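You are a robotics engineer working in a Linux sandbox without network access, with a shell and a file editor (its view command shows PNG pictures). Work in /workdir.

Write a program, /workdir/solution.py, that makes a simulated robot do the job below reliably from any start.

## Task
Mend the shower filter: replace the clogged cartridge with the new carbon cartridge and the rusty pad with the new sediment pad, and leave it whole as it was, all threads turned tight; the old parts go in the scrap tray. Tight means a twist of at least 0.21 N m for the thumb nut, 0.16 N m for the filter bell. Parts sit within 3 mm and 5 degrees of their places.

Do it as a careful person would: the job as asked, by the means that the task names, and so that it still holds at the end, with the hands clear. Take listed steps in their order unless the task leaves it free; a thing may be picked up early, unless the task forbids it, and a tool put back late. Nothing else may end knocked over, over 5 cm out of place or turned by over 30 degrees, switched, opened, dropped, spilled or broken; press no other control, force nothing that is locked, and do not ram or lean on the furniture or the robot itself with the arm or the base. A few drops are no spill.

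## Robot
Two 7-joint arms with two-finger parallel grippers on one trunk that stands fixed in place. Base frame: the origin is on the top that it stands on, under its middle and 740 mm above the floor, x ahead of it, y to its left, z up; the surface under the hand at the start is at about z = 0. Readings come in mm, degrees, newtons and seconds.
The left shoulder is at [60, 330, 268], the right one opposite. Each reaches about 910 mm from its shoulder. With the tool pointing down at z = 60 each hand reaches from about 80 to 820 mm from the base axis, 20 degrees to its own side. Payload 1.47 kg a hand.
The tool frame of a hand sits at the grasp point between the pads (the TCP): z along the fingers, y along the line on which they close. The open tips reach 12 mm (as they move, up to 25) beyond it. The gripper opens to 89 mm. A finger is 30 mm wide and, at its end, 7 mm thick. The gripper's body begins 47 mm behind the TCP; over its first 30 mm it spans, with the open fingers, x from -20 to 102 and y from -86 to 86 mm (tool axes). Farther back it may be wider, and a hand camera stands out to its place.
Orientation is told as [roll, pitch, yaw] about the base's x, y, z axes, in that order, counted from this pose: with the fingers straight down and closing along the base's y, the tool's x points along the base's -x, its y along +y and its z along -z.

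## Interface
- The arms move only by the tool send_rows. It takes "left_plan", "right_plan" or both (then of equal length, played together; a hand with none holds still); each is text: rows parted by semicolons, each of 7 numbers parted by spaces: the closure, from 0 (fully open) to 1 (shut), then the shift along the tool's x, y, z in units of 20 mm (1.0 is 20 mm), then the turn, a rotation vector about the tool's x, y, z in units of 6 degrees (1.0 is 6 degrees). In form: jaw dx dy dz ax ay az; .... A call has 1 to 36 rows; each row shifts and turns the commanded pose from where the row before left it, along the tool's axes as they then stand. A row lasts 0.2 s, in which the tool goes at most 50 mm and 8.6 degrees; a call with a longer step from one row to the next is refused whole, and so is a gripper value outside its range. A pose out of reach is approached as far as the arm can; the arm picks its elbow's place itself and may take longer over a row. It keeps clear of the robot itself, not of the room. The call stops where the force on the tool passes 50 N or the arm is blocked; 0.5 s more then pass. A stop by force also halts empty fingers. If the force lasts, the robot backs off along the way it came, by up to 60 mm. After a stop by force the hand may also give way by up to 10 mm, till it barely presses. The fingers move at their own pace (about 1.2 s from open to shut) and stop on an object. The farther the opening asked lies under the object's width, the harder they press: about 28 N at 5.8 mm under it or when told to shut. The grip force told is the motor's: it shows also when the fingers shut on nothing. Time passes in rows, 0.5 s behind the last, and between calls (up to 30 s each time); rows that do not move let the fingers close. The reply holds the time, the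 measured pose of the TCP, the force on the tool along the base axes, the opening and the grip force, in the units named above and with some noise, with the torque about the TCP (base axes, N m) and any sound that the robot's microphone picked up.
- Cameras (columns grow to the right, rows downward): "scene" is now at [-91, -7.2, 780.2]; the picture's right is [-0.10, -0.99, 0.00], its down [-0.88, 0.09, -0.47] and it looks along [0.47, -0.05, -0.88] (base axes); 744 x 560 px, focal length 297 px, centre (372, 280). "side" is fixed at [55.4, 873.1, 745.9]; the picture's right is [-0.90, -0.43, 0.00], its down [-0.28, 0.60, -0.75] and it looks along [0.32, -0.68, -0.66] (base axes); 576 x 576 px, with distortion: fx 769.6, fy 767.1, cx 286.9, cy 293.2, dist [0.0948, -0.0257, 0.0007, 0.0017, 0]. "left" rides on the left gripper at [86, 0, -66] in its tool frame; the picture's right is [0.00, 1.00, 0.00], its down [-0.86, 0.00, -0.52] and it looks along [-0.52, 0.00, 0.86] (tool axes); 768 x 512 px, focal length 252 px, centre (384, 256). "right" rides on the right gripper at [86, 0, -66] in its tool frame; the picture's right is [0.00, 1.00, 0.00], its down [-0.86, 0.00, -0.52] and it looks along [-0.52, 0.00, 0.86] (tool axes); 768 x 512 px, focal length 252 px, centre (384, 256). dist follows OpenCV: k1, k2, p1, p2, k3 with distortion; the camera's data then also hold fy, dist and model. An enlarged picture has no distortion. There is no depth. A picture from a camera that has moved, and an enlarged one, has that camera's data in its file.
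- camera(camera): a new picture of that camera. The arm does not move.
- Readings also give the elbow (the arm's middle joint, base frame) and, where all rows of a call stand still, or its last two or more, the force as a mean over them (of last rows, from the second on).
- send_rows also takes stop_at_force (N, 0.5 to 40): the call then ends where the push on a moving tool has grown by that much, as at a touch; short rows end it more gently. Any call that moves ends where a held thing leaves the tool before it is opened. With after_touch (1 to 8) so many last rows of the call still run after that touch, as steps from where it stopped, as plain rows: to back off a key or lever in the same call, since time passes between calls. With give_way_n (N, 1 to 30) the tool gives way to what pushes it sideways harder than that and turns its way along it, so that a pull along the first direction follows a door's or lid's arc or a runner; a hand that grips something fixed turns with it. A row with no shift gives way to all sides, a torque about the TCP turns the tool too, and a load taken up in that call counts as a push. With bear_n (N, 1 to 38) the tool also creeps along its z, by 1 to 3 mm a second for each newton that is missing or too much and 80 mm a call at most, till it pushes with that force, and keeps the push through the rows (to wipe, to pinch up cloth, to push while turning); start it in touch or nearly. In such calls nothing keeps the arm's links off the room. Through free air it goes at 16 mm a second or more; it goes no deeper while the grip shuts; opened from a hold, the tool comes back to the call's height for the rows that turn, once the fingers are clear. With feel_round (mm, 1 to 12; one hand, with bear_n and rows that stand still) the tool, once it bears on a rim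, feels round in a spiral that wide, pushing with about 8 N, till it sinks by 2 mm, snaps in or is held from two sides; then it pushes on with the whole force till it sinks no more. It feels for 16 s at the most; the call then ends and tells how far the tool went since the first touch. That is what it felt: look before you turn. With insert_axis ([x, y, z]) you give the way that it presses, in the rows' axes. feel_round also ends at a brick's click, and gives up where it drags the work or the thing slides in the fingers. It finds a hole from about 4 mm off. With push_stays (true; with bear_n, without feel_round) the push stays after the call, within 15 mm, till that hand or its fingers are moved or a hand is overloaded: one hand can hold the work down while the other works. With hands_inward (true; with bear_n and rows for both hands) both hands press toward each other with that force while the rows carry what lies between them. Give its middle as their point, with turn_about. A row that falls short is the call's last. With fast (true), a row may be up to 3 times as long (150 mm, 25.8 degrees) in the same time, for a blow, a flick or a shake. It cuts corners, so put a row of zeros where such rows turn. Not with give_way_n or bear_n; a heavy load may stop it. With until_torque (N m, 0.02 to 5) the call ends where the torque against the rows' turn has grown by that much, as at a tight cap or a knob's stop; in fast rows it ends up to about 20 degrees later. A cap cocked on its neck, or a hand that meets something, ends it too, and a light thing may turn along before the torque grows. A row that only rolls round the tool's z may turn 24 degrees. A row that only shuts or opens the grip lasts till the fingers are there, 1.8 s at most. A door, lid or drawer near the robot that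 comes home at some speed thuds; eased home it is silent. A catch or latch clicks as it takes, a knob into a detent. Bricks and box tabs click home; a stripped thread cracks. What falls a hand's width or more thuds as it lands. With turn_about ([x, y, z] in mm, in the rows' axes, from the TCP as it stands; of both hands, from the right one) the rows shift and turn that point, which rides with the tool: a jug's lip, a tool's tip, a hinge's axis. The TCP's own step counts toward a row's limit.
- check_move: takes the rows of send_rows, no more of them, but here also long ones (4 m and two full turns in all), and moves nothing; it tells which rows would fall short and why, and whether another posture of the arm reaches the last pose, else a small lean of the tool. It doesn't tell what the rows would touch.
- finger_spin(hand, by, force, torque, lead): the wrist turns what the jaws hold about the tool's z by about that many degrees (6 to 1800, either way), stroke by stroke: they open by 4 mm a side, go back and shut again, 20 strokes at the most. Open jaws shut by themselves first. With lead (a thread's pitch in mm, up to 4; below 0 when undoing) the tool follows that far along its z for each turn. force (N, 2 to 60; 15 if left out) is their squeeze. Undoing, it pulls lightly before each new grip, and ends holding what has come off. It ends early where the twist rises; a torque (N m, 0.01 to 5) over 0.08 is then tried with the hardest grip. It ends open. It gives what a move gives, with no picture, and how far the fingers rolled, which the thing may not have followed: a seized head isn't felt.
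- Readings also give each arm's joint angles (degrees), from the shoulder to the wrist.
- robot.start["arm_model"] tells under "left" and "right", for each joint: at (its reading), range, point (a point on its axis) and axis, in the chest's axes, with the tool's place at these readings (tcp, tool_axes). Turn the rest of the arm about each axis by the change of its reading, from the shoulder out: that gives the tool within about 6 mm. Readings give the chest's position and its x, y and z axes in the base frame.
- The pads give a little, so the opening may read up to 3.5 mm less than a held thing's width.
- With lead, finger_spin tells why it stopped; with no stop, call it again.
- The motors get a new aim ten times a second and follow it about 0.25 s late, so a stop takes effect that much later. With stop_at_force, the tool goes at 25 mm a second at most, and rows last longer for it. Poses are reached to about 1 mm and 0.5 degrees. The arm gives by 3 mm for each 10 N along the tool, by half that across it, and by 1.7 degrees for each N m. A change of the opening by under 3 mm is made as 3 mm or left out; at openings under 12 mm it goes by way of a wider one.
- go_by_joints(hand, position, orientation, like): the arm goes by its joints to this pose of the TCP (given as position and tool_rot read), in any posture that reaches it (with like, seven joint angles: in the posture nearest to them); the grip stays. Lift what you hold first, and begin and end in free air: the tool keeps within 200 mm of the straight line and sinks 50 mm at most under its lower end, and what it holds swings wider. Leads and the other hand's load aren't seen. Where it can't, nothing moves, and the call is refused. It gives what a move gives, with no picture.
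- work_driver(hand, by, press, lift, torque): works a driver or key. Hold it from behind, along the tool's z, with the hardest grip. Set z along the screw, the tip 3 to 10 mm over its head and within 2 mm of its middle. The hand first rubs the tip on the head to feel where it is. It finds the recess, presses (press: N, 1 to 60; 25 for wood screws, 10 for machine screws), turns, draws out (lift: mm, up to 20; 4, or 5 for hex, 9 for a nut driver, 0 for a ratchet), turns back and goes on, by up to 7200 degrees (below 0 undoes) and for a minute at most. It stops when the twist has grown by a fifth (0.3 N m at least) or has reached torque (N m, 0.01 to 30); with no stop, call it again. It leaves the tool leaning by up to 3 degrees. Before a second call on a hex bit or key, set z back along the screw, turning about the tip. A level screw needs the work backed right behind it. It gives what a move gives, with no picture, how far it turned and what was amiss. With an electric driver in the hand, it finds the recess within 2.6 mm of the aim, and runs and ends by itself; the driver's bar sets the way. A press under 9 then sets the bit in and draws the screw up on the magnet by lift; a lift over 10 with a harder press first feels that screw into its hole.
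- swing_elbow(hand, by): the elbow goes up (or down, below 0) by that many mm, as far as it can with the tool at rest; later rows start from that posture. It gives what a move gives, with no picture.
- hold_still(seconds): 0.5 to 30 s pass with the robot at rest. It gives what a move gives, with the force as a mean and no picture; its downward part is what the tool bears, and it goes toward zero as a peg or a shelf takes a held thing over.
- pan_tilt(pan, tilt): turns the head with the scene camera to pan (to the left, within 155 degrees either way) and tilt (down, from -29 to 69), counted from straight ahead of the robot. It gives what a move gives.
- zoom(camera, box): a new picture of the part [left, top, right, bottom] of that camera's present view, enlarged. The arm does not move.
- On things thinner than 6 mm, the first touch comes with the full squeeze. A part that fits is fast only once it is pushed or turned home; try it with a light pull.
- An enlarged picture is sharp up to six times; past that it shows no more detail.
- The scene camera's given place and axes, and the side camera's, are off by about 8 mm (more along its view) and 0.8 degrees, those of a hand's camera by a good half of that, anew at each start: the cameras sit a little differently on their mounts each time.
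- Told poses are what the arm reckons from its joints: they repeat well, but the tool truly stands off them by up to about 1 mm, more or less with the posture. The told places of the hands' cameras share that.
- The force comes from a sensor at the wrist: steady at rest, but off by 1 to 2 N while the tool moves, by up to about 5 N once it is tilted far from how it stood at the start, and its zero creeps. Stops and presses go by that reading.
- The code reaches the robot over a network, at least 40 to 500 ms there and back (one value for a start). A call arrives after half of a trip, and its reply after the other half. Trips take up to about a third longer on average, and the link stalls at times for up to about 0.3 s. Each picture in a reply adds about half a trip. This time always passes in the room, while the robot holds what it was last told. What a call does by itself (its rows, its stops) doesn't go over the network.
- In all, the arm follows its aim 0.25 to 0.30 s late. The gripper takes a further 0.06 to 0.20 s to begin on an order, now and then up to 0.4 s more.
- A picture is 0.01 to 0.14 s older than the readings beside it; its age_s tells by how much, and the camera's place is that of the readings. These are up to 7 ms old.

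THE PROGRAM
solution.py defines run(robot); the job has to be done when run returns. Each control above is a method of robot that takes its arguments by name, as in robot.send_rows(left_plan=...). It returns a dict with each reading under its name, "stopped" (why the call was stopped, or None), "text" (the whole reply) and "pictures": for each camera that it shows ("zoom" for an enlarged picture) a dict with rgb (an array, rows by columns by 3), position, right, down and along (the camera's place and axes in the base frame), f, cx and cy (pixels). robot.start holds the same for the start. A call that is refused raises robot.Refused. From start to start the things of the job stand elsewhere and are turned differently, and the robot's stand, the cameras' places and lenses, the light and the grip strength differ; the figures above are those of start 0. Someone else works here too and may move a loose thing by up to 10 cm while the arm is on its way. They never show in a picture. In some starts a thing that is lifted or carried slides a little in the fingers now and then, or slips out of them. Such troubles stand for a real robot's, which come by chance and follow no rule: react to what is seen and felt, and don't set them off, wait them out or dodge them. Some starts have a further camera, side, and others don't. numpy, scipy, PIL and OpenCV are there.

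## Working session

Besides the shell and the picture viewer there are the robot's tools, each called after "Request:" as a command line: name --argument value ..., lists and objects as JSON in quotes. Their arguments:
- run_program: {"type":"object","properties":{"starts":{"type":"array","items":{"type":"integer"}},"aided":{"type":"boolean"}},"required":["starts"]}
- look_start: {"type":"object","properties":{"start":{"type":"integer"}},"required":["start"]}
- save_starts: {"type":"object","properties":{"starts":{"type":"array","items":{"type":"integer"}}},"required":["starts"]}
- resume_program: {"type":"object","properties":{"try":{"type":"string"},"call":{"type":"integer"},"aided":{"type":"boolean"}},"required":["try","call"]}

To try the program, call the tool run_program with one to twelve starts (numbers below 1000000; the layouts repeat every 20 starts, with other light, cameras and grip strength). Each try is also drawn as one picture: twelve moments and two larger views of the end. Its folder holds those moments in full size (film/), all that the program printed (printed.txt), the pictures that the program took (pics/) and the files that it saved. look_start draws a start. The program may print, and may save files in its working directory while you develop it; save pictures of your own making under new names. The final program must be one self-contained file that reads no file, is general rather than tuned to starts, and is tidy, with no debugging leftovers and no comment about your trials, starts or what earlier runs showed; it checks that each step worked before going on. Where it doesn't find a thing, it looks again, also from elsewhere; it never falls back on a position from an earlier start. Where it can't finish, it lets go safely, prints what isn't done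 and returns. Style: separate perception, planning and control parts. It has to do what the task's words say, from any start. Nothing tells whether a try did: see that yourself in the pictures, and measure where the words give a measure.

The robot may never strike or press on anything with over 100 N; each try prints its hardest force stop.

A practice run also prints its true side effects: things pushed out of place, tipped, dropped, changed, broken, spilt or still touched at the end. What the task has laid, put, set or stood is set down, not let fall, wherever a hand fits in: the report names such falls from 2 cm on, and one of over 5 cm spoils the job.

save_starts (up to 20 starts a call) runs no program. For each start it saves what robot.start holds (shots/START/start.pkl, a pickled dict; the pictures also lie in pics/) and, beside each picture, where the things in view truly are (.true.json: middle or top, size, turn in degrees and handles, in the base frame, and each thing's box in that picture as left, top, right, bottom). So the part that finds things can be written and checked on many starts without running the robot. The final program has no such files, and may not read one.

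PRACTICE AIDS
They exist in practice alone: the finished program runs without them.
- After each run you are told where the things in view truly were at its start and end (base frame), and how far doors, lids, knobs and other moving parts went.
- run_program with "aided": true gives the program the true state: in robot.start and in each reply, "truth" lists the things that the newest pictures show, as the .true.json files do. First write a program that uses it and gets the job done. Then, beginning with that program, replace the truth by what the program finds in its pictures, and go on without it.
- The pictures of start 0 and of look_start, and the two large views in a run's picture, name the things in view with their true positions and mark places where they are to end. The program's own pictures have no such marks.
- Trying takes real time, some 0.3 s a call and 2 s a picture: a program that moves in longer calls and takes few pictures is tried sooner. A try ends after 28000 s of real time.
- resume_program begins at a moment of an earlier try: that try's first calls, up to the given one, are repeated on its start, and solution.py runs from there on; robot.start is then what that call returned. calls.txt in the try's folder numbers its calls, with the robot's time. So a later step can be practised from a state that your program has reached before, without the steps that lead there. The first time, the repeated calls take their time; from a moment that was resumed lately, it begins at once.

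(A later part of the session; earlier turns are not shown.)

View /workdir/v/a.png

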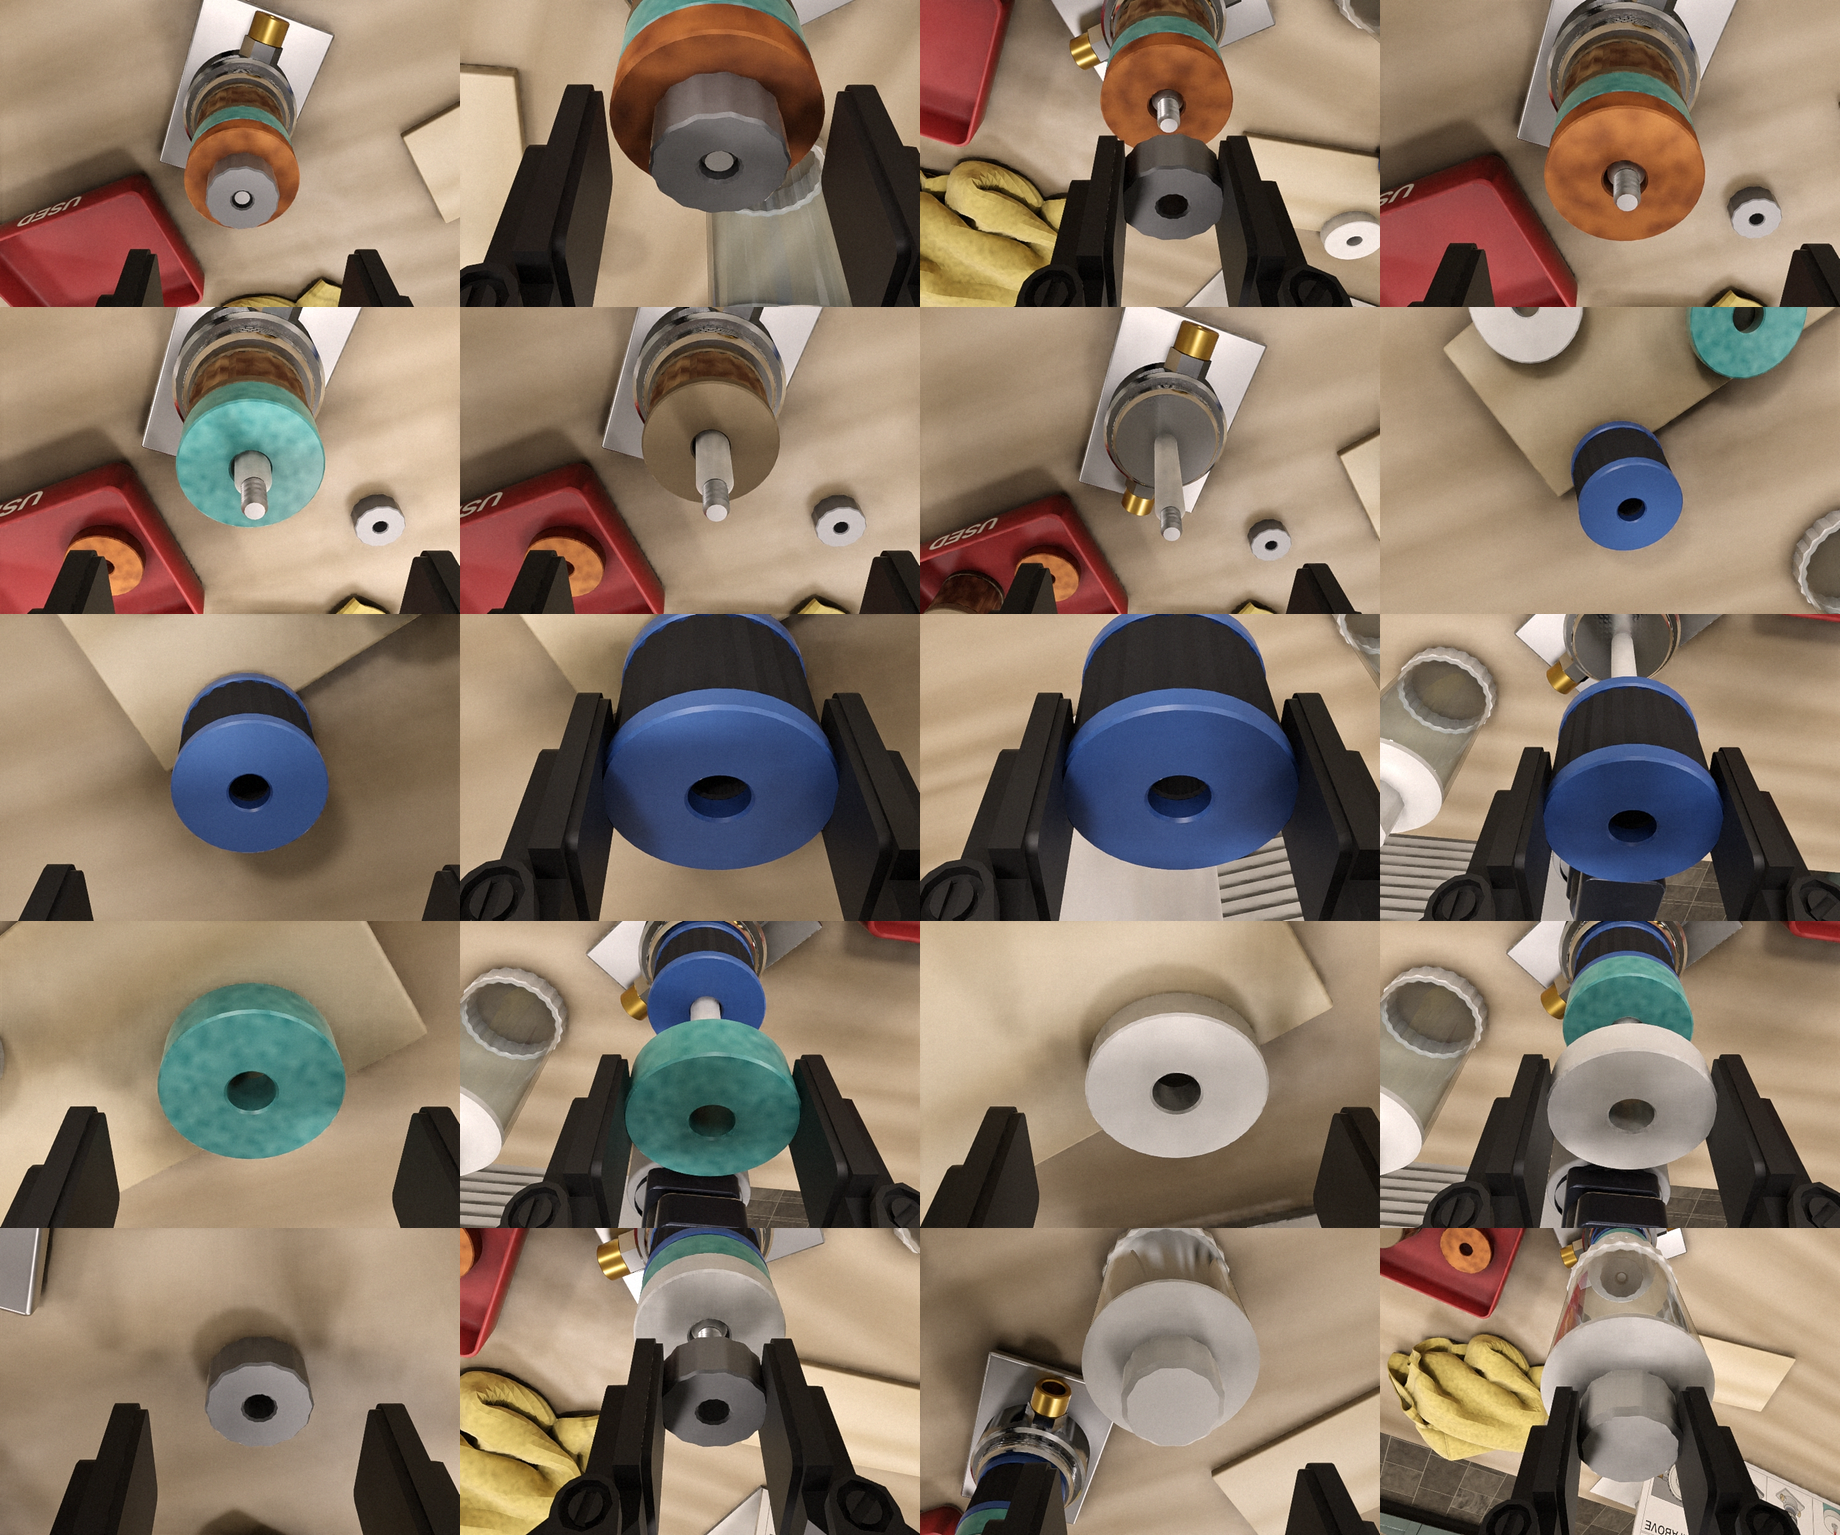

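```bash
cd /workdir; for f in e3 e4 e5 e6 e7; do echo "## $f"; cat dev/$f.py; done; cat dev/e9.py
```

```text
## e3
def run(robot):
    b=Bot(robot); h='right'
    go(b,'left',[250,560,420],radial('left',[250,560])-120)
    x,y=205,23; ra=radial(h,[x,y])
    go(b,h,[x,y,300],ra+90)
    for (px,py) in [(136,194),(181,260),(192,276),(238,472),(232,337),(107,-114),(145,-22),(184,-208),(232,-168),(189,-124),(280,-193),(130,-90)]:
        for rel in (-90,0,90):
            a=radial(h,[px,py])+rel
            rows=path_rows(b,h,[([px,py,200],a),([px,py,130],a),([px,py,80],a),([px,py,30],a)],step=1000,turn=1000)
            r=robot.check_move(right_plan=b.txt(rows)); print((px,py),round(np.linalg.norm(np.array([px,py])-SH[h])),rel,r['text'][:170])
    go(b,h,[x,y,230],ra+90,jaw=0.4); b.cam(h)
    go(b,h,[x,y,200],ra-140)
    go(b,h,[x,y,176],step=20); settle(b,h,np.array([x,y,176.]))
    z=176.
    for k in range(5):
        b.grip(h,1)
        try:
            b.send(h,[[1,0,0,-2.5*23/360/20,0,0,-23/6]]*12,'undo')
        except robot.Refused as e:
            print('refused',e); b.send(h,[[1,0,0,-2.5*8/360/20,0,0,-8/6]]*35,'undo')
        print(b.last[h+'_joint angles'])
        b.cam('scene'); b.show('filter bell')
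        p=b.pose(h)[0]
        r=b.send(h,[[1,0,0,-1/20,0,0,0]]*4,'pull',stop_at_force=4)
        if not r['stopped']: break
        b.move(h,p)
        b.grip(h,0.5)
        b.send(h,[[0.5,0,0,0,0,0,23/6]]*12,'back')
        settle(b,h,np.array([x,y,p[2]]))
    go(b,h,[x,y,295],step=20)
    go(b,h,[130,140,295],ra+90)
    go(b,h,[130,140,150])
    go(b,h,[130,140,130],step=3,stop_at_force=3); b.cam('scene'); b.show('filter bell')
    b.grip(h,0.4); go(b,h,[130,140,220]); go(b,h,[x,y,200]); b.cam(h); b.zoom(h,[284,130,484,330])
## e4
def run(robot):
    b=Bot(robot); h='right'; b.jaw[h]=0.4
    b.cam(h); x,y,_=b.truth['filter head']['centre']; ra=radial(h,[x,y])
    go(b,h,[x,y,170],ra-140,jaw=0.45)
    go(b,h,[x,y,143],step=20); settle(b,h,np.array([x,y,143.]))
    b.cam(h); b.zoom(h,[304,250,464,400])
    for k in range(8):
        b.grip(h,1)
        if k==0:
            for i in range(6):
                b.send(h,[[1,0,0,0,0,0,-1]],'slow',bear_n=12)
            b.cam('scene'); b.show('thumb nut','filter head')
            b.send(h,[[1,0,0,-1.25*23/360/20,0,0,-24/6]]*10,'undo',bear_n=3)
        else: b.send(h,[[1,0,0,-1.25*23/360/20,0,0,-23/6]]*12,'undo')
        b.cam('scene'); b.show('thumb nut','filter head')
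        p=b.pose(h)[0]
        r=b.send(h,[[1,0,0,-1/20,0,0,0]]*5,'pull',stop_at_force=4)
        if not r['stopped']: break
        b.grip(h,0.52)
        b.send(h,[[0.52,0,0,0,0,0,23/6]]*12,'back')
    go(b,h,[x,y,175],step=20); b.cam(h); b.zoom(h,[304,200,464,400]); b.zoom('side',[410,200,490,300])
    go(b,h,[320,60,175],ra+90); go(b,h,[320,60,40])
    go(b,h,[320,60,20],step=3,stop_at_force=3); b.cam(h); b.show('thumb nut')
    b.grip(h,0.5); go(b,h,[320,60,180]); go(b,h,[x,y,180],jaw=0.25)
    for name,ztip,dest in (('rusty pad',106,[285,-110]),('mineral ring',91,[280,170]),('clogged cartridge',70,[285,-180])):
        b.cam(h); b.zoom(h,[304,170,464,330]); x,y,_=b.truth['filter head']['centre']
        go(b,h,[x,y,ztip+22.6],step=20,jaw=0.25); settle(b,h,np.array([x,y,ztip+22.6]))
        b.grip(h,1); b.cam(h)
        for i in range(3):
            b.send(h,[[1,0,0,-1.5/20,0,0,0]]*2,'lift',stop_at_force=8)
        go(b,h,[x,y,190],step=5,stop_at_force=6); b.cam(h); b.show(name,'filter head')
        go(b,h,[*dest,190]); go(b,h,[*dest,65]); go(b,h,[*dest,20],step=4,stop_at_force=3); b.cam(h); b.show(name)
        b.grip(h,0.3); go(b,h,[*dest,190]); go(b,h,[x,y,180],jaw=0.25)
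    b.cam(h); b.zoom(h,[324,130,444,330]); b.zoom('side',[400,210,500,330])
## e5
def run(robot):
    b=Bot(robot); h='right'; b.jaw[h]=0.25
    x,y=202.3,20.3; ra=radial(h,[x,y])
    az=ra-90
    def tobase(p,R,**k): return b.move(h,p,R,**k)
    # cartridge, tilted
    c=np.array([231,246,27.]); d=-np.array([0.974,0.225,0]); n=np.array([0,0,1])*math.cos(math.radians(16))+d*math.sin(math.radians(16))
    b.jaw[h]=1; tobase([231,246,130],Raz(az)); go(b,h,[231,246,200],az); b.zoom(h,[304,250,464,410]); b.cam(h); b.show('new carbon cartridge')
    def insert(name,below,seat):
        go(b,h,[x,y,200],az+30); go(b,h,[x,y,132+below],step=20); settle(b,h,np.array([x,y,132+below])); b.zoom(h,[304,200,464,410]); b.cam(h); b.show(name)
        go(b,h,[x,y,seat+below-4],step=4,stop_at_force=4); b.cam(h); b.show(name,'filter head')
        b.grip(h,0.3); go(b,h,[x,y,200]); b.cam(h); b.show(name)
    insert('new carbon cartridge',47,46)
    for name,px,py,zt,below,seat in (('mineral ring',280,170,33.6,25.6,88),('new sediment pad',322,256,32.6,24.6,104)):
        go(b,h,[px,py,200],ra+90 if px>300 else az,jaw=0.25); go(b,h,[px,py,zt+30]);b.zoom(h,[304,200,464,360]); go(b,h,[px,py,zt],step=10); b.grip(h,1); go(b,h,[px,py,200])
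        insert(name,below,seat)
    go(b,h,[319,59,200],ra+90,jaw=0.45); go(b,h,[319,59,55]); b.zoom(h,[304,200,464,360]); go(b,h,[319,59,27.5],step=10); b.grip(h,1); go(b,h,[319,59,180])
    go(b,h,[x,y,180],ra+140); go(b,h,[x,y,160],step=10); settle(b,h,np.array([x,y,160])); b.zoom(h,[304,220,464,410]); b.cam(h); b.show('thumb nut')
    go(b,h,[x,y,145],step=1.5,stop_at_force=3); b.cam(h); b.show('thumb nut')
    for k in range(9):
        r=b.send(h,[[1,0,0,0,0,0,23/6]]*12,'screw',bear_n=4,until_torque=0.1); b.cam('scene'); b.show('thumb nut','filter head')
        if r['stopped']: break
        b.grip(h,0.52); b.send(h,[[0.52,0,0,0,0,0,-23/6]]*12,'back'); b.grip(h,1)
    print(r['text'][-500:])
## e6
def run(robot):
    b=Bot(robot); h='right'; b.jaw[h]=1
    x,y=202.4,20.6; ra=radial(h,[x,y])
    def rewind(z,jaw):
        b.grip(h,jaw); p=b.pose(h)[0]; go(b,h,[x,y,z])
        d=az_now(b,h)-(ra+140); n=math.ceil(abs(d)/23)
        b.send(h,[[jaw,0,0,0,0,0,d/n/6]]*n,'back'); b.grip(h,1)
    def T(*n): b.cam('scene'); b.show(*n)
    z=148.0
    for k in range(7):
        rewind(z,0.52)
        r=b.send(h,[[1,0,0,1.25*8/360/20,0,0,8/6]]*34,'screw',until_torque=0.1); T('thumb nut','filter head'); z-=0.94
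        if r['stopped']: break
    for i in range(12):
        r=b.send(h,[[1,0,0,0,0,0,1.5/6]]*2+[[1,0,0,0,0,0,0]],'step',bear_n=18); 
        if i%3==2: T('thumb nut','filter head')
        if abs(r[h+'_ft_torque'][2])>0.42: break
    T('thumb nut','filter head'); print(r['text'][-700:])
    b.grip(h,0.45); go(b,h,[x,y,200]); T('thumb nut','filter head')
    go(b,h,[130,138,200],ra+90,jaw=0.4); b.cam(h); b.zoom(h,[304,170,464,330]); go(b,h,[130,138,140],step=20); b.grip(h,1); go(b,h,[130,138,290])
    go(b,h,[x,y,290],ra+140); settle(b,h,np.array([x,y,290])); b.cam(h); b.zoom(h,[284,170,484,400]); b.show('filter bell')
    go(b,h,[x,y,195],step=5,stop_at_force=4); T('filter bell','filter head')
    go(b,h,[x,y,175],step=2,stop_at_force=4); T('filter bell','filter head')
    r=b.send(h,[[1,0,0,0,0,0,23/6]]*12,'screw',bear_n=4,until_torque=0.1); T('filter bell','filter head')
    z=b.pose(h)[0][2]
    for k in range(6):
        rewind(z,0.48)
        r=b.send(h,[[1,0,0,2.5*8/360/20,0,0,8/6]]*34,'screw',until_torque=0.1); T('filter bell','filter head'); z-=1.89
        if r['stopped']: break
    for i in range(12):
        r=b.send(h,[[1,0,0,0,0,0,1.5/6]]*2+[[1,0,0,0,0,0,0]],'step',bear_n=18); 
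        if i%3==2: T('filter bell','filter head')
        if abs(r[h+'_ft_torque'][2])>0.36: break
    T('filter bell','filter head')
    b.grip(h,0.4); go(b,h,[x,y,250]); T('filter bell','filter head')
## e7
import json
def run(robot):
    b=Bot(robot); meta=[]
    def note(tag,h):
        meta.append(dict(tag=tag,hand=h,p=b.last[h+'_position'],r=b.last[h+'_tool_rot'],w=b.last[h+'_grip_width'],truth=dict(b.truth))); json.dump(meta,open('meta.json','w'))
    def cam(tag,h): v=b.cam(h); note(tag,h); return v
    def zoom(tag,h,box): v=b.zoom(h,box); note(tag,h); return v
    def still(h): b.send(h,[[b.jaw[h],0,0,0,0,0,0]],'still')
    def polar(h,p,rel,jaw=None):
        p0=b.pose(h)[0]; r0=az_now(b,h)-radial(h,p0); pts=[]
        a0,a1=radial(h,p0),radial(h,p); d0,d1=np.linalg.norm(p0[:2]-SH[h]),np.linalg.norm(np.array(p[:2])-SH[h])
        n=max(1,math.ceil(np.linalg.norm(np.array(p)-p0)/60))
        for i in range(1,n+1):
            t=i/n; q=p0+(np.array(p)-p0)*t; d=np.linalg.norm(q[:2]-SH[h]); m=min(d0,d1,280)
            if d<m: q[:2]=SH[h]+(q[:2]-SH[h])*m/d
            pts.append((q,radial(h,q)+r0+(rel-r0)*t))
        rows=path_rows(b,h,pts,jaw=jaw); rows+=[[rows[-1][0],0,0,0,0,0,0]]
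        for i in range(0,len(rows),36): r=b.send(h,rows[i:i+36],'polar')
        if any('out of reach' in a for a in r) or r['stopped']: raise RuntimeError('reach')
    def park(h):
        p=b.pose(h)[0]; go(b,h,[p[0],p[1],420]); polar(h,[200,SG[h]*630,450],-SG[h]*90)
    def near(tag,h,X,half):
        p,R=b.pose(h); o=p+R@[86,0,-66]; d=R.T@(np.array(X)-o); a=np.array([-0.5167,0,0.8561]); dn=np.array([-0.8561,0,-0.5167])
        u,v=384+252*d[1]/(d@a),256+252*(d@dn)/(d@a); s=252*half/(d@a)
        zoom(tag,h,[max(0,u-1.5*s),max(0,v-s),min(768,u+1.5*s),min(512,v+s)])
    park('left'); h='right'; p=b.pose(h)[0]; go(b,h,[p[0],p[1],420]); polar(h,[220,0,400],180-radial(h,[220,0]))
    cam('over',h); zoom('overR',h,[40,20,460,300]); zoom('overL',h,[320,20,740,300])
    b.cam('scene'); note('scene',h)
    x,y,_=b.truth['filter head']['centre']
    def calib(h):
        for rel,z,off in ((90,310,0),(90,215,0),(0,215,0),(-90,215,0),(-90,235,70)):
            rel*=-SG[h]; q=np.array([x,y,z],float)+Raz(radial(h,[x,y])+rel)@[0,off,0]
            if np.linalg.norm(q[:2]-SH[h])<np.linalg.norm([x,y]-SH[h]): q=2*np.array([x,y,z])-q
            polar(h,q,rel); near('cal',h,[x,y,120],70)
    def spares(h):
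        for n in ('new carbon cartridge','new sediment pad'):
            c=b.truth[n]['centre']; d=np.linalg.norm(c[:2]-SH[h])
            if not 240<d<740: continue
            rel=-90 if (h=='right' and c[0]<260) else (90 if h=='right' else -110)
            try:
                p=b.pose(h)[0]; go(b,h,[p[0],p[1],240]); polar(h,[c[0],c[1],240],rel,jaw=0.15); cam('mid',h)
                go(b,h,[c[0],c[1],c[2]+95]); still(h); near(n,h,c,50); go(b,h,[c[0],c[1],240])
            except RuntimeError: print('no reach',n)
    if np.linalg.norm([x,y]-SH[h])<300 :
        spares(h); park(h); h='left'; polar(h,[x,y,400],-90); calib(h)
    else:
        calib(h); spares(h)
    p=b.pose(h)[0]; go(b,h,[p[0],p[1],240]); polar(h,[x,y,240],SG[h]*-30,jaw=0.4)
    b.cam(h); note('mid',h); x,y,_=b.truth['filter head']['centre']
    go(b,h,[x,y,176],step=20); settle(b,h,np.array([x,y,176.])); b.grip(h,1)
    def T(): b.zoom('scene',[300,200,400,300]); b.cam('scene'); note('z',h); note('scene',h); b.show('filter bell','filter head')
    opts=dict(bear_n=8,give_way_n=2) if x%2 else dict(bear_n=8)
    print('OPTS',opts)
    b.send(h,[[1,0,0,0,0,0,0]]*3,'press',**opts)
    for i in range(8): b.send(h,[[1,0,0,0,0,0,-2/6]]*2,'undo',**opts)
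    b.cam('scene'); note('scene',h); b.show('filter bell','filter head')
    b.grip(h,0.45); go(b,h,[x,y,176])
    r=b.call('finger_spin',h,hand=h,by=120,lead=2.5,force=25,torque=0.28); b.jaw[h]=0.45; print(r['stopped'])
    b.cam('scene'); note('scene',h); b.show('filter bell','filter head')
    go(b,h,[x,y,176]); b.grip(h,1)
    for i in range(6): b.send(h,[[1,0,0,0,0,0,-2/6]]*2,'undo')
    b.cam('scene'); note('scene',h); b.show('filter bell','filter head')
    b.grip(h,0.4); go(b,h,[x,y,250])
import re,json
def run(robot):
    b=Bot(robot); meta=[]
    def note(tag,h):
        meta.append(dict(tag=tag,hand=h,p=b.last[h+'_position'],r=b.last[h+'_tool_rot'],w=b.last[h+'_grip_width'],truth=dict(b.truth))); json.dump(meta,open('meta.json','w'))
    def cam(tag,h): v=b.cam(h); note(tag,h); return v
    def zoom(tag,h,box): v=b.zoom(h,box); note(tag,h); return v
    def near(tag,h,X,half):
        p,R=b.pose(h); o=p+R@[86,0,-66]; d=R.T@(np.array(X)-o); a=np.array([-0.5167,0,0.8561]); dn=np.array([-0.8561,0,-0.5167])
        u,v=384+252*d[1]/(d@a),256+252*(d@dn)/(d@a); s=252*half/(d@a)
        zoom(tag,h,[max(0,u-1.5*s),max(0,v-s),min(768,u+1.5*s),min(512,v+s)])
    def joints(h,p,az,like):
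        try: b.call('go_by_joints',h,hand=h,position=list(p),orientation=[0,0,wrap(az-180)],like=like); print('   joints',b.last[h+'_joint angles'])
        except robot.Refused as e: print('REFUSED',e)
    def park(h): joints(h,[250,SG[h]*600,440],SG[h]*30,[40,-55,-42,101,-39,120,20])
    def ok(h,X,rel,lean):
        g=radial(h,X); p,R=b.pose(h); a0=az_now(b,h); rows=[]
        Rg=Raz(g+rel)@Rot.from_euler('y',lean,degrees=True).as_matrix(); X=np.array(X,float); up=X-Rg[:,2]*110
        mid=(p+up)/2; mid[2]=300
        for q,Rq in ((mid,Raz((a0+g+rel)/2)),(up,Rg),(X,Rg)):
            rows.append([0.22,*(R.T@(q-p)/20),*(np.degrees(Rot.from_matrix(R.T@Rq).as_rotvec())/6)]); p,R=q,Rq
        t=robot.check_move(**{h+'_plan':b.txt(rows)}).get(h+' hand would fall short','')
        if not t: return '.'
        k='o' if 'other arm' in t else 'b' if 'body' in t else 'j' if 'joint' in t else 's' if 'stretched' in t else 'x'
        return k.upper() if re.match(r'row [\d, ]*3',t) else k
    for h in ('left','right'):
        p=b.pose(h)[0]; go(b,h,[p[0],p[1],420])
    for h,o in (('left','right'),('right','left')):
        if h=='right': joints(o,[300,100,420],-44,[44,-20,0,108,0,91,0])
        park(o); joints(h,[220,0,400],SG[h]*-180,[60,-20,0,112,0,110,-120])
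        b.send(h,[[0,0,0,0,0,0,0]]); cam('over',h)
        for n in ('new carbon cartridge','new sediment pad'): near(n,h,b.truth[n]['centre'],55)
        near('bell',h,b.truth['filter bell']['centre'],90)
        joints(h,[300,SG[h]*100,400],SG[h]*-44,[44,-20,0,108,0,91,0]); cam('home',h)
        for n in ('new carbon cartridge','new sediment pad'):
            c=b.truth[n]['centre']; X=[c[0],c[1],28 if 'pad' in n else 50]
            d=np.linalg.norm(np.array(X[:2])-SH['left'])
            if d>200: continue
            print(h,n,c,'tilt',b.truth[n]['tilt'],'r',round(np.linalg.norm(np.array(X[:2])-SH[h])),'rad',round(radial(h,X)))
            for lean in (-30,-20,-10,0,10,20,30): print('  lean %3d'%lean,''.join(ok(h,X,rel,lean) for rel in range(-150,151,30)))
    for n,t in b.truth.items(): print(n,t.get('centre'),t.get('yaw'),t.get('tilt'))
```

```bash
cd /workdir; tail -75 runs/009_start0/log.txt | cut -c1-210; cat runs/011_start0/log.txt | cut -c1-200 | head -60; ls runs/011_start0
```

```text
left_ft_torque: [0.01, 0.04, -0.01]
left_grip_width: 88.7
left_grip_force: 0.1
left_joint angles: [14.7, -45.4, -35.0, 112.1, -25.1, 105.9, -88.6]
left_elbow: [-105.0, 403.9, 504.0]
right_position: [204.0, 21.1, 145.3]
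right_tool_rot: [-0.1, -0.4, 10.0]
right_contact_force: [-0.9, -9.3, 18.3]
right_ft_torque: [-0.18, 0.13, 0.44]
right_grip_width: 28.1
right_grip_force: 27.7
right_joint angles: [51.0, -11.0, 16.7, 143.0, 3.8, 47.5, -125.1]
right_elbow: [44.1, -326.0, 565.0]
right joints allow a turn about the tool's z of: [340.0, -50.0]
chest position: [-0.0, -0.0, 268.0]
chest axes: [[1.0, 0.0, 0.0001], [0.0, 1.0, 0.0], [-0.0001, 0.0, 1.0]]
head pan, tilt: [-6.0, 61.9]
grip0.45 t=468.2 p=[203.8,20.9,145.3] r=[-0.1,-0.4,9.9] F=[0.2,0.1,0.0] T=[-0.02,0.01,0.0] j7=-125.0 w=49.1 g=0.0 stop= 
go t=469.2 p=[201.8,20.5,192.3] r=[0.1,0.0,8.9] F=[0.0,0.9,0.6] T=[-0.13,-0.01,0.0] j7=-125.3 w=49.1 g=0.0 stop= 
   T thumb nut [202.0, 20.0, 123.0] -101.0 0 [116.0, 130.0]
   T filter head [202.0, 20.0, 64.0] -42.0 0 [0.0, 128.0]
go t=470.9 p=[128.9,138.0,198.9] r=[-0.1,0.1,-22.0] F=[0.1,0.4,0.0] T=[-0.08,-0.02,0.0] j7=-75.4 w=53.2 g=0.0 stop= 
go t=472.5 p=[130.3,137.7,140.7] r=[-0.1,0.1,-22.0] F=[0.1,0.5,-0.2] T=[-0.08,0.0,0.02] j7=-73.2 w=53.2 g=0.0 stop= 
grip1.00 t=473.9 p=[130.8,137.6,140.7] r=[-0.1,0.1,-22.0] F=[0.1,1.0,0.5] T=[-0.11,-0.03,0.0] j7=-73.2 w=34.0 g=28.0 stop= 
go t=475.3 p=[128.8,136.9,290.3] r=[0.1,-0.2,-22.0] F=[0.1,0.5,-0.8] T=[-0.08,0.0,0.0] j7=-76.8 w=34.0 g=28.1 stop= 
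go t=477.5 p=[202.8,21.4,289.3] r=[0.2,0.1,27.9] F=[0.0,0.5,-0.9] T=[-0.09,-0.01,0.01] j7=-144.7 w=34.0 g=28.0 stop= 
settle t=478.5 p=[202.7,20.5,289.6] r=[-0.1,-0.3,27.9] F=[0.0,0.5,-1.0] T=[-0.09,-0.01,0.0] j7=-144.4 w=34.0 g=27.9 stop= 
   T filter bell [202.0, 20.0, 214.0] -14.0 0 [149.0, 280.0]
go t=483.3 p=[202.6,20.4,194.9] r=[0.2,0.1,27.8] F=[-0.1,0.1,-1.0] T=[-0.02,-0.03,0.0] j7=-144.3 w=34.0 g=28.2 stop= 
   T filter bell [201.0, 19.0, 120.0] -14.0 0 [54.0, 186.0]
   T filter head [202.0, 20.0, 64.0] -42.0 0 [0.0, 128.0]
go t=485.5 p=[202.7,20.6,184.4] r=[-0.2,0.1,27.8] F=[2.2,2.4,-2.0] T=[-0.08,-0.09,0.0] j7=-143.7 w=34.0 g=27.5 stop=l changed by as much as was asked; the commanded pose now li 
   T filter bell [202.0, 19.0, 109.0] -13.0 0 [43.0, 175.0]
   T filter head [202.0, 20.0, 64.0] -42.0 0 [0.0, 128.0]
screw t=489.5 p=[201.8,21.6,182.2] r=[-0.3,-0.3,111.7] F=[-2.7,2.5,0.6] T=[0.19,-0.03,0.03] j7=118.0 w=34.0 g=27.6 stop= 
   T filter bell [202.0, 20.0, 107.0] 71.0 0 [41.0, 173.0]
   T filter head [202.0, 20.0, 64.0] -42.0 0 [0.0, 128.0]
grip0.48 t=490.9 p=[202.0,20.9,181.3] r=[-0.1,0.2,111.6] F=[0.0,0.3,0.0] T=[-0.04,-0.01,0.0] j7=118.3 w=46.1 g=0.0 stop= 
go t=491.8 p=[203.1,20.7,182.3] r=[-0.1,0.2,111.6] F=[0.2,0.3,-0.1] T=[-0.05,0.02,0.0] j7=118.2 w=46.1 g=0.1 stop= 
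back t=495.0 p=[202.3,20.2,182.1] r=[-0.1,0.0,28.3] F=[0.3,0.2,-0.2] T=[-0.05,0.03,0.0] j7=-143.8 w=46.1 g=0.1 stop= 
grip1.00 t=496.2 p=[202.0,20.7,182.3] r=[0.0,0.0,28.2] F=[-0.9,2.2,-0.1] T=[-0.02,0.01,0.02] j7=-143.7 w=34.0 g=27.7 stop= 
screw t=503.6 p=[202.5,20.6,180.4] r=[-0.2,-0.1,116.0] F=[-2.4,-0.6,6.2] T=[0.12,-0.04,0.04] j7=114.6 w=34.0 g=28.1 stop= 
   T filter bell [202.0, 20.0, 105.0] 158.0 0 [40.0, 171.0]
   T filter head [202.0, 20.0, 64.0] -42.0 0 [0.0, 128.0]
grip0.48 t=505.6 p=[202.4,20.5,180.4] r=[-0.2,-0.1,115.8] F=[0.1,0.4,0.0] T=[-0.06,0.01,0.0] j7=114.7 w=46.1 g=0.0 stop= 
go t=506.4 p=[202.6,20.6,179.5] r=[0.5,0.1,116.3] F=[0.0,0.4,-0.1] T=[-0.07,-0.01,0.0] j7=114.5 w=46.1 g=0.0 stop= 
back t=509.5 p=[202.4,20.0,179.1] r=[-0.1,0.4,27.8] F=[0.3,-0.1,0.1] T=[0.0,0.03,0.01] j7=-143.6 w=46.1 g=0.0 stop= 
grip1.00 t=510.7 p=[202.2,20.4,179.4] r=[-0.1,0.4,27.8] F=[-0.9,1.7,0.1] T=[-0.02,-0.02,0.02] j7=-143.6 w=33.7 g=27.9 stop= 
screw t=518.1 p=[202.5,20.6,177.5] r=[-0.2,0.0,115.5] F=[-1.6,-0.2,6.1] T=[0.05,-0.3,0.03] j7=116.1 w=33.7 g=27.6 stop= 
   T filter bell [202.0, 20.0, 103.0] -114.0 0 [38.0, 169.0]
   T filter head [202.0, 20.0, 64.0] -42.0 0 [0.0, 128.0]
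grip0.48 t=520.4 p=[202.2,20.2,177.4] r=[-0.3,-0.1,115.3] F=[0.4,0.8,0.3] T=[-0.12,0.03,0.0] j7=116.2 w=46.1 g=0.0 stop= 
go t=521.2 p=[202.4,20.7,176.4] r=[0.4,0.1,115.8] F=[0.0,0.4,0.3] T=[-0.07,-0.02,0.01] j7=116.0 w=46.1 g=0.1 stop= 
back t=524.2 p=[202.8,20.3,176.2] r=[-0.3,0.8,27.9] F=[0.3,0.4,-0.3] T=[-0.09,0.05,0.01] j7=-143.7 w=46.1 g=0.0 stop= 
grip1.00 t=525.6 p=[202.7,21.1,176.8] r=[-0.2,0.7,27.8] F=[-0.2,1.6,0.1] T=[-0.07,0.05,-0.01] j7=-143.6 w=33.7 g=27.9 stop= 
screw t=535.8 p=[202.4,20.9,174.9] r=[-0.2,-0.1,147.2] F=[-1.0,-0.8,0.6] T=[-0.03,-0.05,-0.13] j7=87.5 w=33.7 g=27.6 stop=stopped in row 31 (right hand): the torque grew by the amount asked; the commanded pose 
   T filter bell [202.0, 20.0, 102.0] 5.0 0 [36.0, 167.0]
   T filter head [202.0, 20.0, 64.0] -42.0 0 [0.0, 128.0]
step t=537.2 p=[203.5,22.6,175.2] r=[0.5,-0.2,144.9] F=[-4.1,-8.4,20.8] T=[-0.43,0.3,0.14] j7=90.1 w=33.7 g=28.2 stop= 
step t=538.4 p=[203.2,22.3,175.0] r=[0.3,-0.2,142.2] F=[-3.6,-7.5,17.9] T=[-0.29,0.17,0.18] j7=92.5 w=33.7 g=27.7 stop= 
step t=539.6 p=[203.2,22.3,175.0] r=[0.3,-0.1,139.3] F=[-3.0,-7.6,17.3] T=[-0.18,0.14,0.22] j7=95.2 w=33.7 g=27.6 stop= 
   T filter bell [203.0, 21.0, 102.0] -3.0 0 [36.0, 168.0]
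   T filter head [203.0, 21.0, 64.0] -42.0 0 [0.0, 129.0]
step t=541.0 p=[203.2,22.4,175.0] r=[0.3,-0.1,136.1] F=[-2.8,-7.3,17.8] T=[-0.25,0.13,0.25] j7=98.2 w=33.7 g=28.2 stop= 
step t=542.2 p=[203.1,22.5,174.9] r=[0.3,-0.1,133.3] F=[-2.9,-7.2,17.9] T=[-0.28,0.12,0.29] j7=100.8 w=33.7 g=28.1 stop= 
step t=543.4 p=[203.2,22.7,174.9] r=[0.3,-0.1,130.0] F=[-2.7,-7.5,17.6] T=[-0.24,0.13,0.28] j7=103.9 w=33.7 g=27.5 stop= 
   T filter bell [203.0, 21.0, 102.0] -12.0 0 [36.0, 168.0]
   T filter head [203.0, 21.0, 64.0] -42.0 0 [0.0, 129.0]
step t=544.8 p=[203.2,22.8,174.9] r=[0.3,0.0,127.4] F=[-2.8,-7.7,18.0] T=[-0.23,0.1,0.47] j7=106.4 w=33.7 g=28.1 stop= 
   T filter bell [203.0, 21.0, 102.0] -15.0 0 [36.0, 168.0]
   T filter head [203.0, 21.0, 64.0] -42.0 0 [0.0, 129.0]
grip0.40 t=547.1 p=[203.1,22.2,175.0] r=[0.1,-0.1,127.3] F=[0.2,0.4,-0.1] T=[-0.08,0.01,0.01] j7=106.3 w=53.6 g=0.0 stop= 
go t=548.1 p=[202.3,19.2,241.0] r=[0.0,-0.1,126.8] F=[-0.1,0.3,-0.5] T=[-0.05,-0.04,0.0] j7=104.9 w=53.6 g=0.1 stop= 
   T filter bell [202.0, 21.0, 102.0] -15.0 0 [36.0, 167.0]
   T filter head [202.0, 21.0, 64.0] -42.0 0 [0.0, 128.0]
go t=1.0 p=[365.5,139.0,419.7] r=[0.0,0.0,0.0] F=[0.3,0.4,0.2] T=[-0.06,0.05,0.0] j7=-139.9 w=88.7 g=0.0 stop= 
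go t=2.3 p=[363.7,-144.1,419.8] r=[0.2,-0.1,0.0] F=[0.1,0.4,-0.5] T=[-0.06,0.02,0.0] j7=-139.6 w=88.7 g=0.0 stop= 
PARK A
go_by_joints t=4.8 p=[251.2,559.3,420.4] r=[-0.1,0.0,109.9] F=[0.1,0.4,0.1] T=[-0.06,0.01,0.0] j7=-89.9 w=88.7 g=0.1 stop= 
   joints [13.0, -44.4, -34.3, 112.1, -24.2, 105.4, -89.9]
go_by_joints t=8.3 p=[300.0,-100.1,399.8] r=[0.0,0.2,-136.1] F=[-0.3,0.1,0.0] T=[-0.02,-0.04,0.0] j7=-1.2 w=88.7 g=0.0 stop= 
   joints [40.8, -26.4, 2.1, 113.9, 0.9, 92.3, -1.2]
right [136, 194, 28] rad 82 r 529 xxxxxxxxxxx|xxxxxxxxxxx row 1, 2, 3, 4, 5, 6, 7, 8, 9, 10, 11, 12, 13 (row 1: the arm would meet the other arm; short by 9.0 mm and 1.0 degrees; another posture of th
right [181, 260, 28] rad 78 r 602 xxxxxxxxxxx|xxxxxxxxxxx row 1, 2, 3, 4, 5, 6, 7, 8, 9, 10, 11, 12, 13 (row 1: the arm would meet the other arm; short by 9.0 mm and 1.0 degrees; another posture of th
right [192, 276, 28] rad 78 r 620 xxxxxxxxxxx|xxxxxxxxxxx row 3, 4, 5, 6, 7, 8, 9, 10, 11, 12, 13 (row 3: the arm would meet the other arm; short by 205.0 mm and 0.0 degrees; another posture of the ar
right [167, 240, 28] rad 79 r 580 xxxxxxxxxxx|xxxxxxxxxxx row 1, 2, 3, 4, 5, 6, 7, 8, 9, 10, 11, 12, 13 (row 1: the arm would meet the other arm; short by 12.0 mm and 1.0 degrees; another posture of t
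right [231, 350, 28] rad 76 r 701 ...........|......xxxxx row 1, 2 (row 1: the arm is stretched; short by 18.0 mm and 1.0 degrees; another posture of the arm reaches the last pose)
right [229, 335, 28] rad 76 r 686 ...........|.xxxxxxxxxx 
right [246, 341, 28] rad 75 r 696 ...........|........... row 1, 2 (row 1: the arm is stretched; short by 12.0 mm and 1.0 degrees; another posture of the arm reaches the last pose)
right [259, 381, 28] rad 74 r 738 xxxxxxxxxxx|xxxxxxxxxxx row 1, 2, 3, 4, 5, 6, 7, 8, 9, 10, 11, 12, 13 (row 1: the arm is stretched; short by 66.0 mm and 4.0 degrees; no clear posture reaches the las
right [120, 130, 28] rad 83 r 464 ...........|........... 
PARK B
go_by_joints t=14.6 p=[249.7,599.4,440.1] r=[-0.2,0.0,-125.0] F=[0.0,-0.1,0.4] T=[0.01,-0.01,0.0] j7=46.2 w=88.7 g=0.0 stop= 
   joints [40.5, -55.2, -42.2, 100.9, -39.4, 119.5, 46.2]
right [136, 194, 28] rad 82 r 529 xxxxxxx....|.xxxxxxxxxx row 7, 8, 9, 10, 11, 12, 13 (row 7: the arm would meet the robot's body; short by 0.0 mm and 16.0 degrees; another posture of the arm reaches 
right [181, 260, 28] rad 78 r 602 xxxxxxxxxxx|xxxxxxxxxxx row 3, 4, 5, 6, 7, 8, 9, 10, 11, 12, 13 (row 3: the arm would meet the other arm; short by 197.0 mm and 0.0 degrees; another posture of the ar
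right [192, 276, 28] rad 78 r 620 xxxxxxxxxxx|xxxxxxxxxxx row 1, 2, 3, 4, 5, 6, 7, 8, 9, 10, 11, 12, 13 (row 1: the arm would meet the other arm; short by 4.0 mm and 0.0 degrees; another posture of th
right [167, 240, 28] rad 79 r 580 xxxxxxxxxxx|xxxxxxxxxxx row 3, 4, 5, 6, 7, 8, 9, 10, 11, 12, 13 (row 3: the arm would meet the other arm; short by 191.0 mm and 0.0 degrees; another posture of the ar
right [231, 350, 28] rad 76 r 701 ...........|.......xxxx row 1, 2 (row 1: the arm is stretched; short by 20.0 mm and 1.0 degrees; another posture of the arm reaches the last pose)
right [229, 335, 28] rad 76 r 686 ...........|......xxxxx 
right [246, 341, 28] rad 75 r 696 ...........|........... row 1, 2 (row 1: the arm is stretched; short by 13.0 mm and 1.0 degrees; another posture of the arm reaches the last pose)
right [259, 381, 28] rad 74 r 738 xxxxxxxxxxx|xxxxxxxxxxx row 1, 2, 3, 4, 5, 6, 7, 8, 9, 10, 11, 12, 13 (row 1: the arm is stretched; short by 67.0 mm and 4.0 degrees; no clear posture reaches the las
right [120, 130, 28] rad 83 r 464 ...........|........... 
PARK C
go_by_joints t=20.0 p=[60.0,649.9,440.1] r=[0.0,-0.1,-90.0] F=[-0.1,0.2,-0.2] T=[-0.03,-0.02,0.0] j7=-0.4 w=88.7 g=0.1 stop= 
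   joints [-91.3, -25.9, 0.9, 106.5, 0.4, 99.5, -0.4]
right [136, 194, 28] rad 82 r 529 xxxxxxxxxxx|xxxxxxxxxxx row 1, 2, 3, 4, 5, 6, 7, 8, 9, 10, 11, 12, 13 (row 1: the arm would meet the other arm; short by 68.0 mm and 7.0 degrees; another posture of t
right [181, 260, 28] rad 78 r 602 xxxxxxxxxxx|xxxxxxxxxxx row 1, 2, 3, 4, 5, 6, 7, 8, 9, 10, 11, 12, 13 (row 1: the arm would meet the other arm; short by 94.0 mm and 8.0 degrees; no clear posture rea
right [192, 276, 28] rad 78 r 620 xxxxxxxxxxx|xxxxxxxxxxx row 1, 2, 3, 4, 5, 6, 7, 8, 9, 10, 11, 12, 13 (row 1: the arm would meet the other arm; short by 112.0 mm and 9.0 degrees; no clear posture re
right [167, 240, 28] rad 79 r 580 xxxxxxxxxxx|xxxxxxxxxxx row 1, 2, 3, 4, 5, 6, 7, 8, 9, 10, 11, 12, 13 (row 1: the arm would meet the other arm; short by 70.0 mm and 6.0 degrees; no clear posture rea
right [231, 350, 28] rad 76 r 701 xxxxxxxxxxx|xxxxxxxxxxx row 1, 2, 3, 4, 5, 6, 7, 8, 9, 10, 11, 12, 13 (row 1: the arm would meet the other arm; short by 163.0 mm and 11.0 degrees; no clear posture r
right [229, 335, 28] rad 76 r 686 xxxxxxxxxxx|xxxxxxxxxxx row 1, 2, 3, 4, 5, 6, 7, 8, 9, 10, 11, 12, 13 (row 1: the arm would meet the other arm; short by 151.0 mm and 11.0 degrees; no clear posture r
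right [246, 341, 28] rad 75 r 696 xxxxxxxxxxx|xxxxxxxxxxx row 1, 2, 3, 4, 5, 6, 7, 8, 9, 10, 11, 12, 13 (row 1: the arm would meet the other arm; short by 137.0 mm and 9.0 degrees; no clear posture re
right [259, 381, 28] rad 74 r 738 xxxxxxxxxxx|xxxxxxxxxxx row 1, 2, 3, 4, 5, 6, 7, 8, 9, 10, 11, 12, 13 (row 1: the arm would meet the other arm; short by 129.0 mm and 8.0 degrees; no clear posture re
right [120, 130, 28] rad 83 r 464 ..........x|x.......... row 1, 2, 3 (row 1: the arm would meet the other arm; short by 33.0 mm and 4.0 degrees; another posture of the arm reaches the last pose)
go_by_joints t=24.7 p=[249.8,-560.5,420.0] r=[-0.1,-0.1,-110.1] F=[0.2,0.1,-0.3] T=[-0.02,0.03,0.0] j7=-89.3 w=88.7 g=0.0 stop= 
   joints [14.0, -44.8, -34.8, 112.0, -24.8, 105.8, -89.3]
go_by_joints t=28.3 p=[299.6,99.4,400.0] r=[-0.3,0.0,136.1] F=[0.1,0.2,0.0] T=[-0.03,0.02,0.0] j7=-0.4 w=88.7 g=0.0 stop= 
   joints [42.2, -26.2, 1.3, 113.6, 0.3, 92.6, -0.4]
left [136, 194, 28] rad -61 r 156 xxxxxxxxxxx|xxxxxxxxxxx row 3, 4, 5, 6, 7, 8, 9, 10, 11, 12, 13 (row 3: joint 2, 4 at its end (1 is at the shoulder); short by 48.0 mm and 0.0 degrees; another postur
left [181, 260, 28] rad -30 r 140 xxxxxxxxxxx|xxxxxxxxxxx row 3, 4, 5, 6, 7, 8, 9, 10, 11, 12, 13 (row 3: joint 2, 4 at its end (1 is at the shoulder); short by 71.0 mm and 0.0 degrees; no clear postu
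left [192, 276, 28] rad -22 r 143 xxxxxxxxxxx|xxxxxxxxxxx row 3, 4, 5, 6, 7, 8, 9, 10, 11, 12, 13 (row 3: joint 2, 4 at its end (1 is at the shoulder); short by 65.0 mm and 0.0 degrees; no clear postu
left [167, 240, 28] rad -40 r 140 xxxxxxxxxxx|xxxxxxxxxxx row 3, 4, 5, 6, 7, 8, 9, 10, 11, 12, 13 (row 3: joint 2, 4 at its end (1 is at the shoulder); short by 71.0 mm and 0.0 degrees; no clear postu
left [231, 350, 28] rad 7 r 172 xxxxxxxxxxx|xxxxxxxxxxx row 3, 4, 5, 6, 7, 8, 9, 10, 11, 12, 13 (row 3: the arm would meet the robot's body; short by 6.0 mm and 0.0 degrees; another posture of the arm
left [229, 335, 28] rad 2 r 169 xxxxxxxxxxx|xxxxxxxxxxx row 3, 4, 5, 6, 7, 8, 9, 10, 11, 12, 13 (row 3: joint 2, 4 at its end (1 is at the shoulder); short by 12.0 mm and 0.0 degrees; another posture 
left [246, 341, 28] rad 3 r 186 ...........|..........x 
left [259, 381, 28] rad 14 r 205 ...........|........... 
left [120, 130, 28] rad -73 r 209 ...........|........... 
left [191, 174, 93] rad -50 r 204 ...........|........... 
left [191, 174, 143] rad -50 r 204 ...........|........... 
left [191, 174, 295] rad -50 r 204 ...........|........... 
left [107, 0, 93] rad -82 r 333 xxxx.......|........... row 10, 11, 12, 13 (row 10: the arm would meet the robot's body; short by 0.0 mm and 17.0 degrees; another posture of the arm reaches the last p
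left [107, 0, 143] rad -82 r 333 ...........|........... 
left [107, -114, 143] rad -84 r 446 xxxxxxxxx..|........... row 5, 6, 7, 8, 9, 10, 11, 12, 13 (row 5: the arm would meet the other arm; short by 0.0 mm and 11.0 degrees; another posture of the arm rea
left [200, -307, 33] rad -78 r 652 xxxxxxxxxxx|xxxxxxxxxxx row 1, 2, 3, 4, 5, 6, 7, 8, 9, 10, 11, 12, 13 (row 1: the arm would meet the other arm; short by 6.0 mm and 0.0 degrees; no clear posture rea
calls.txt
film
film.png
log.txt
pics
printed.txt
solution.py
```

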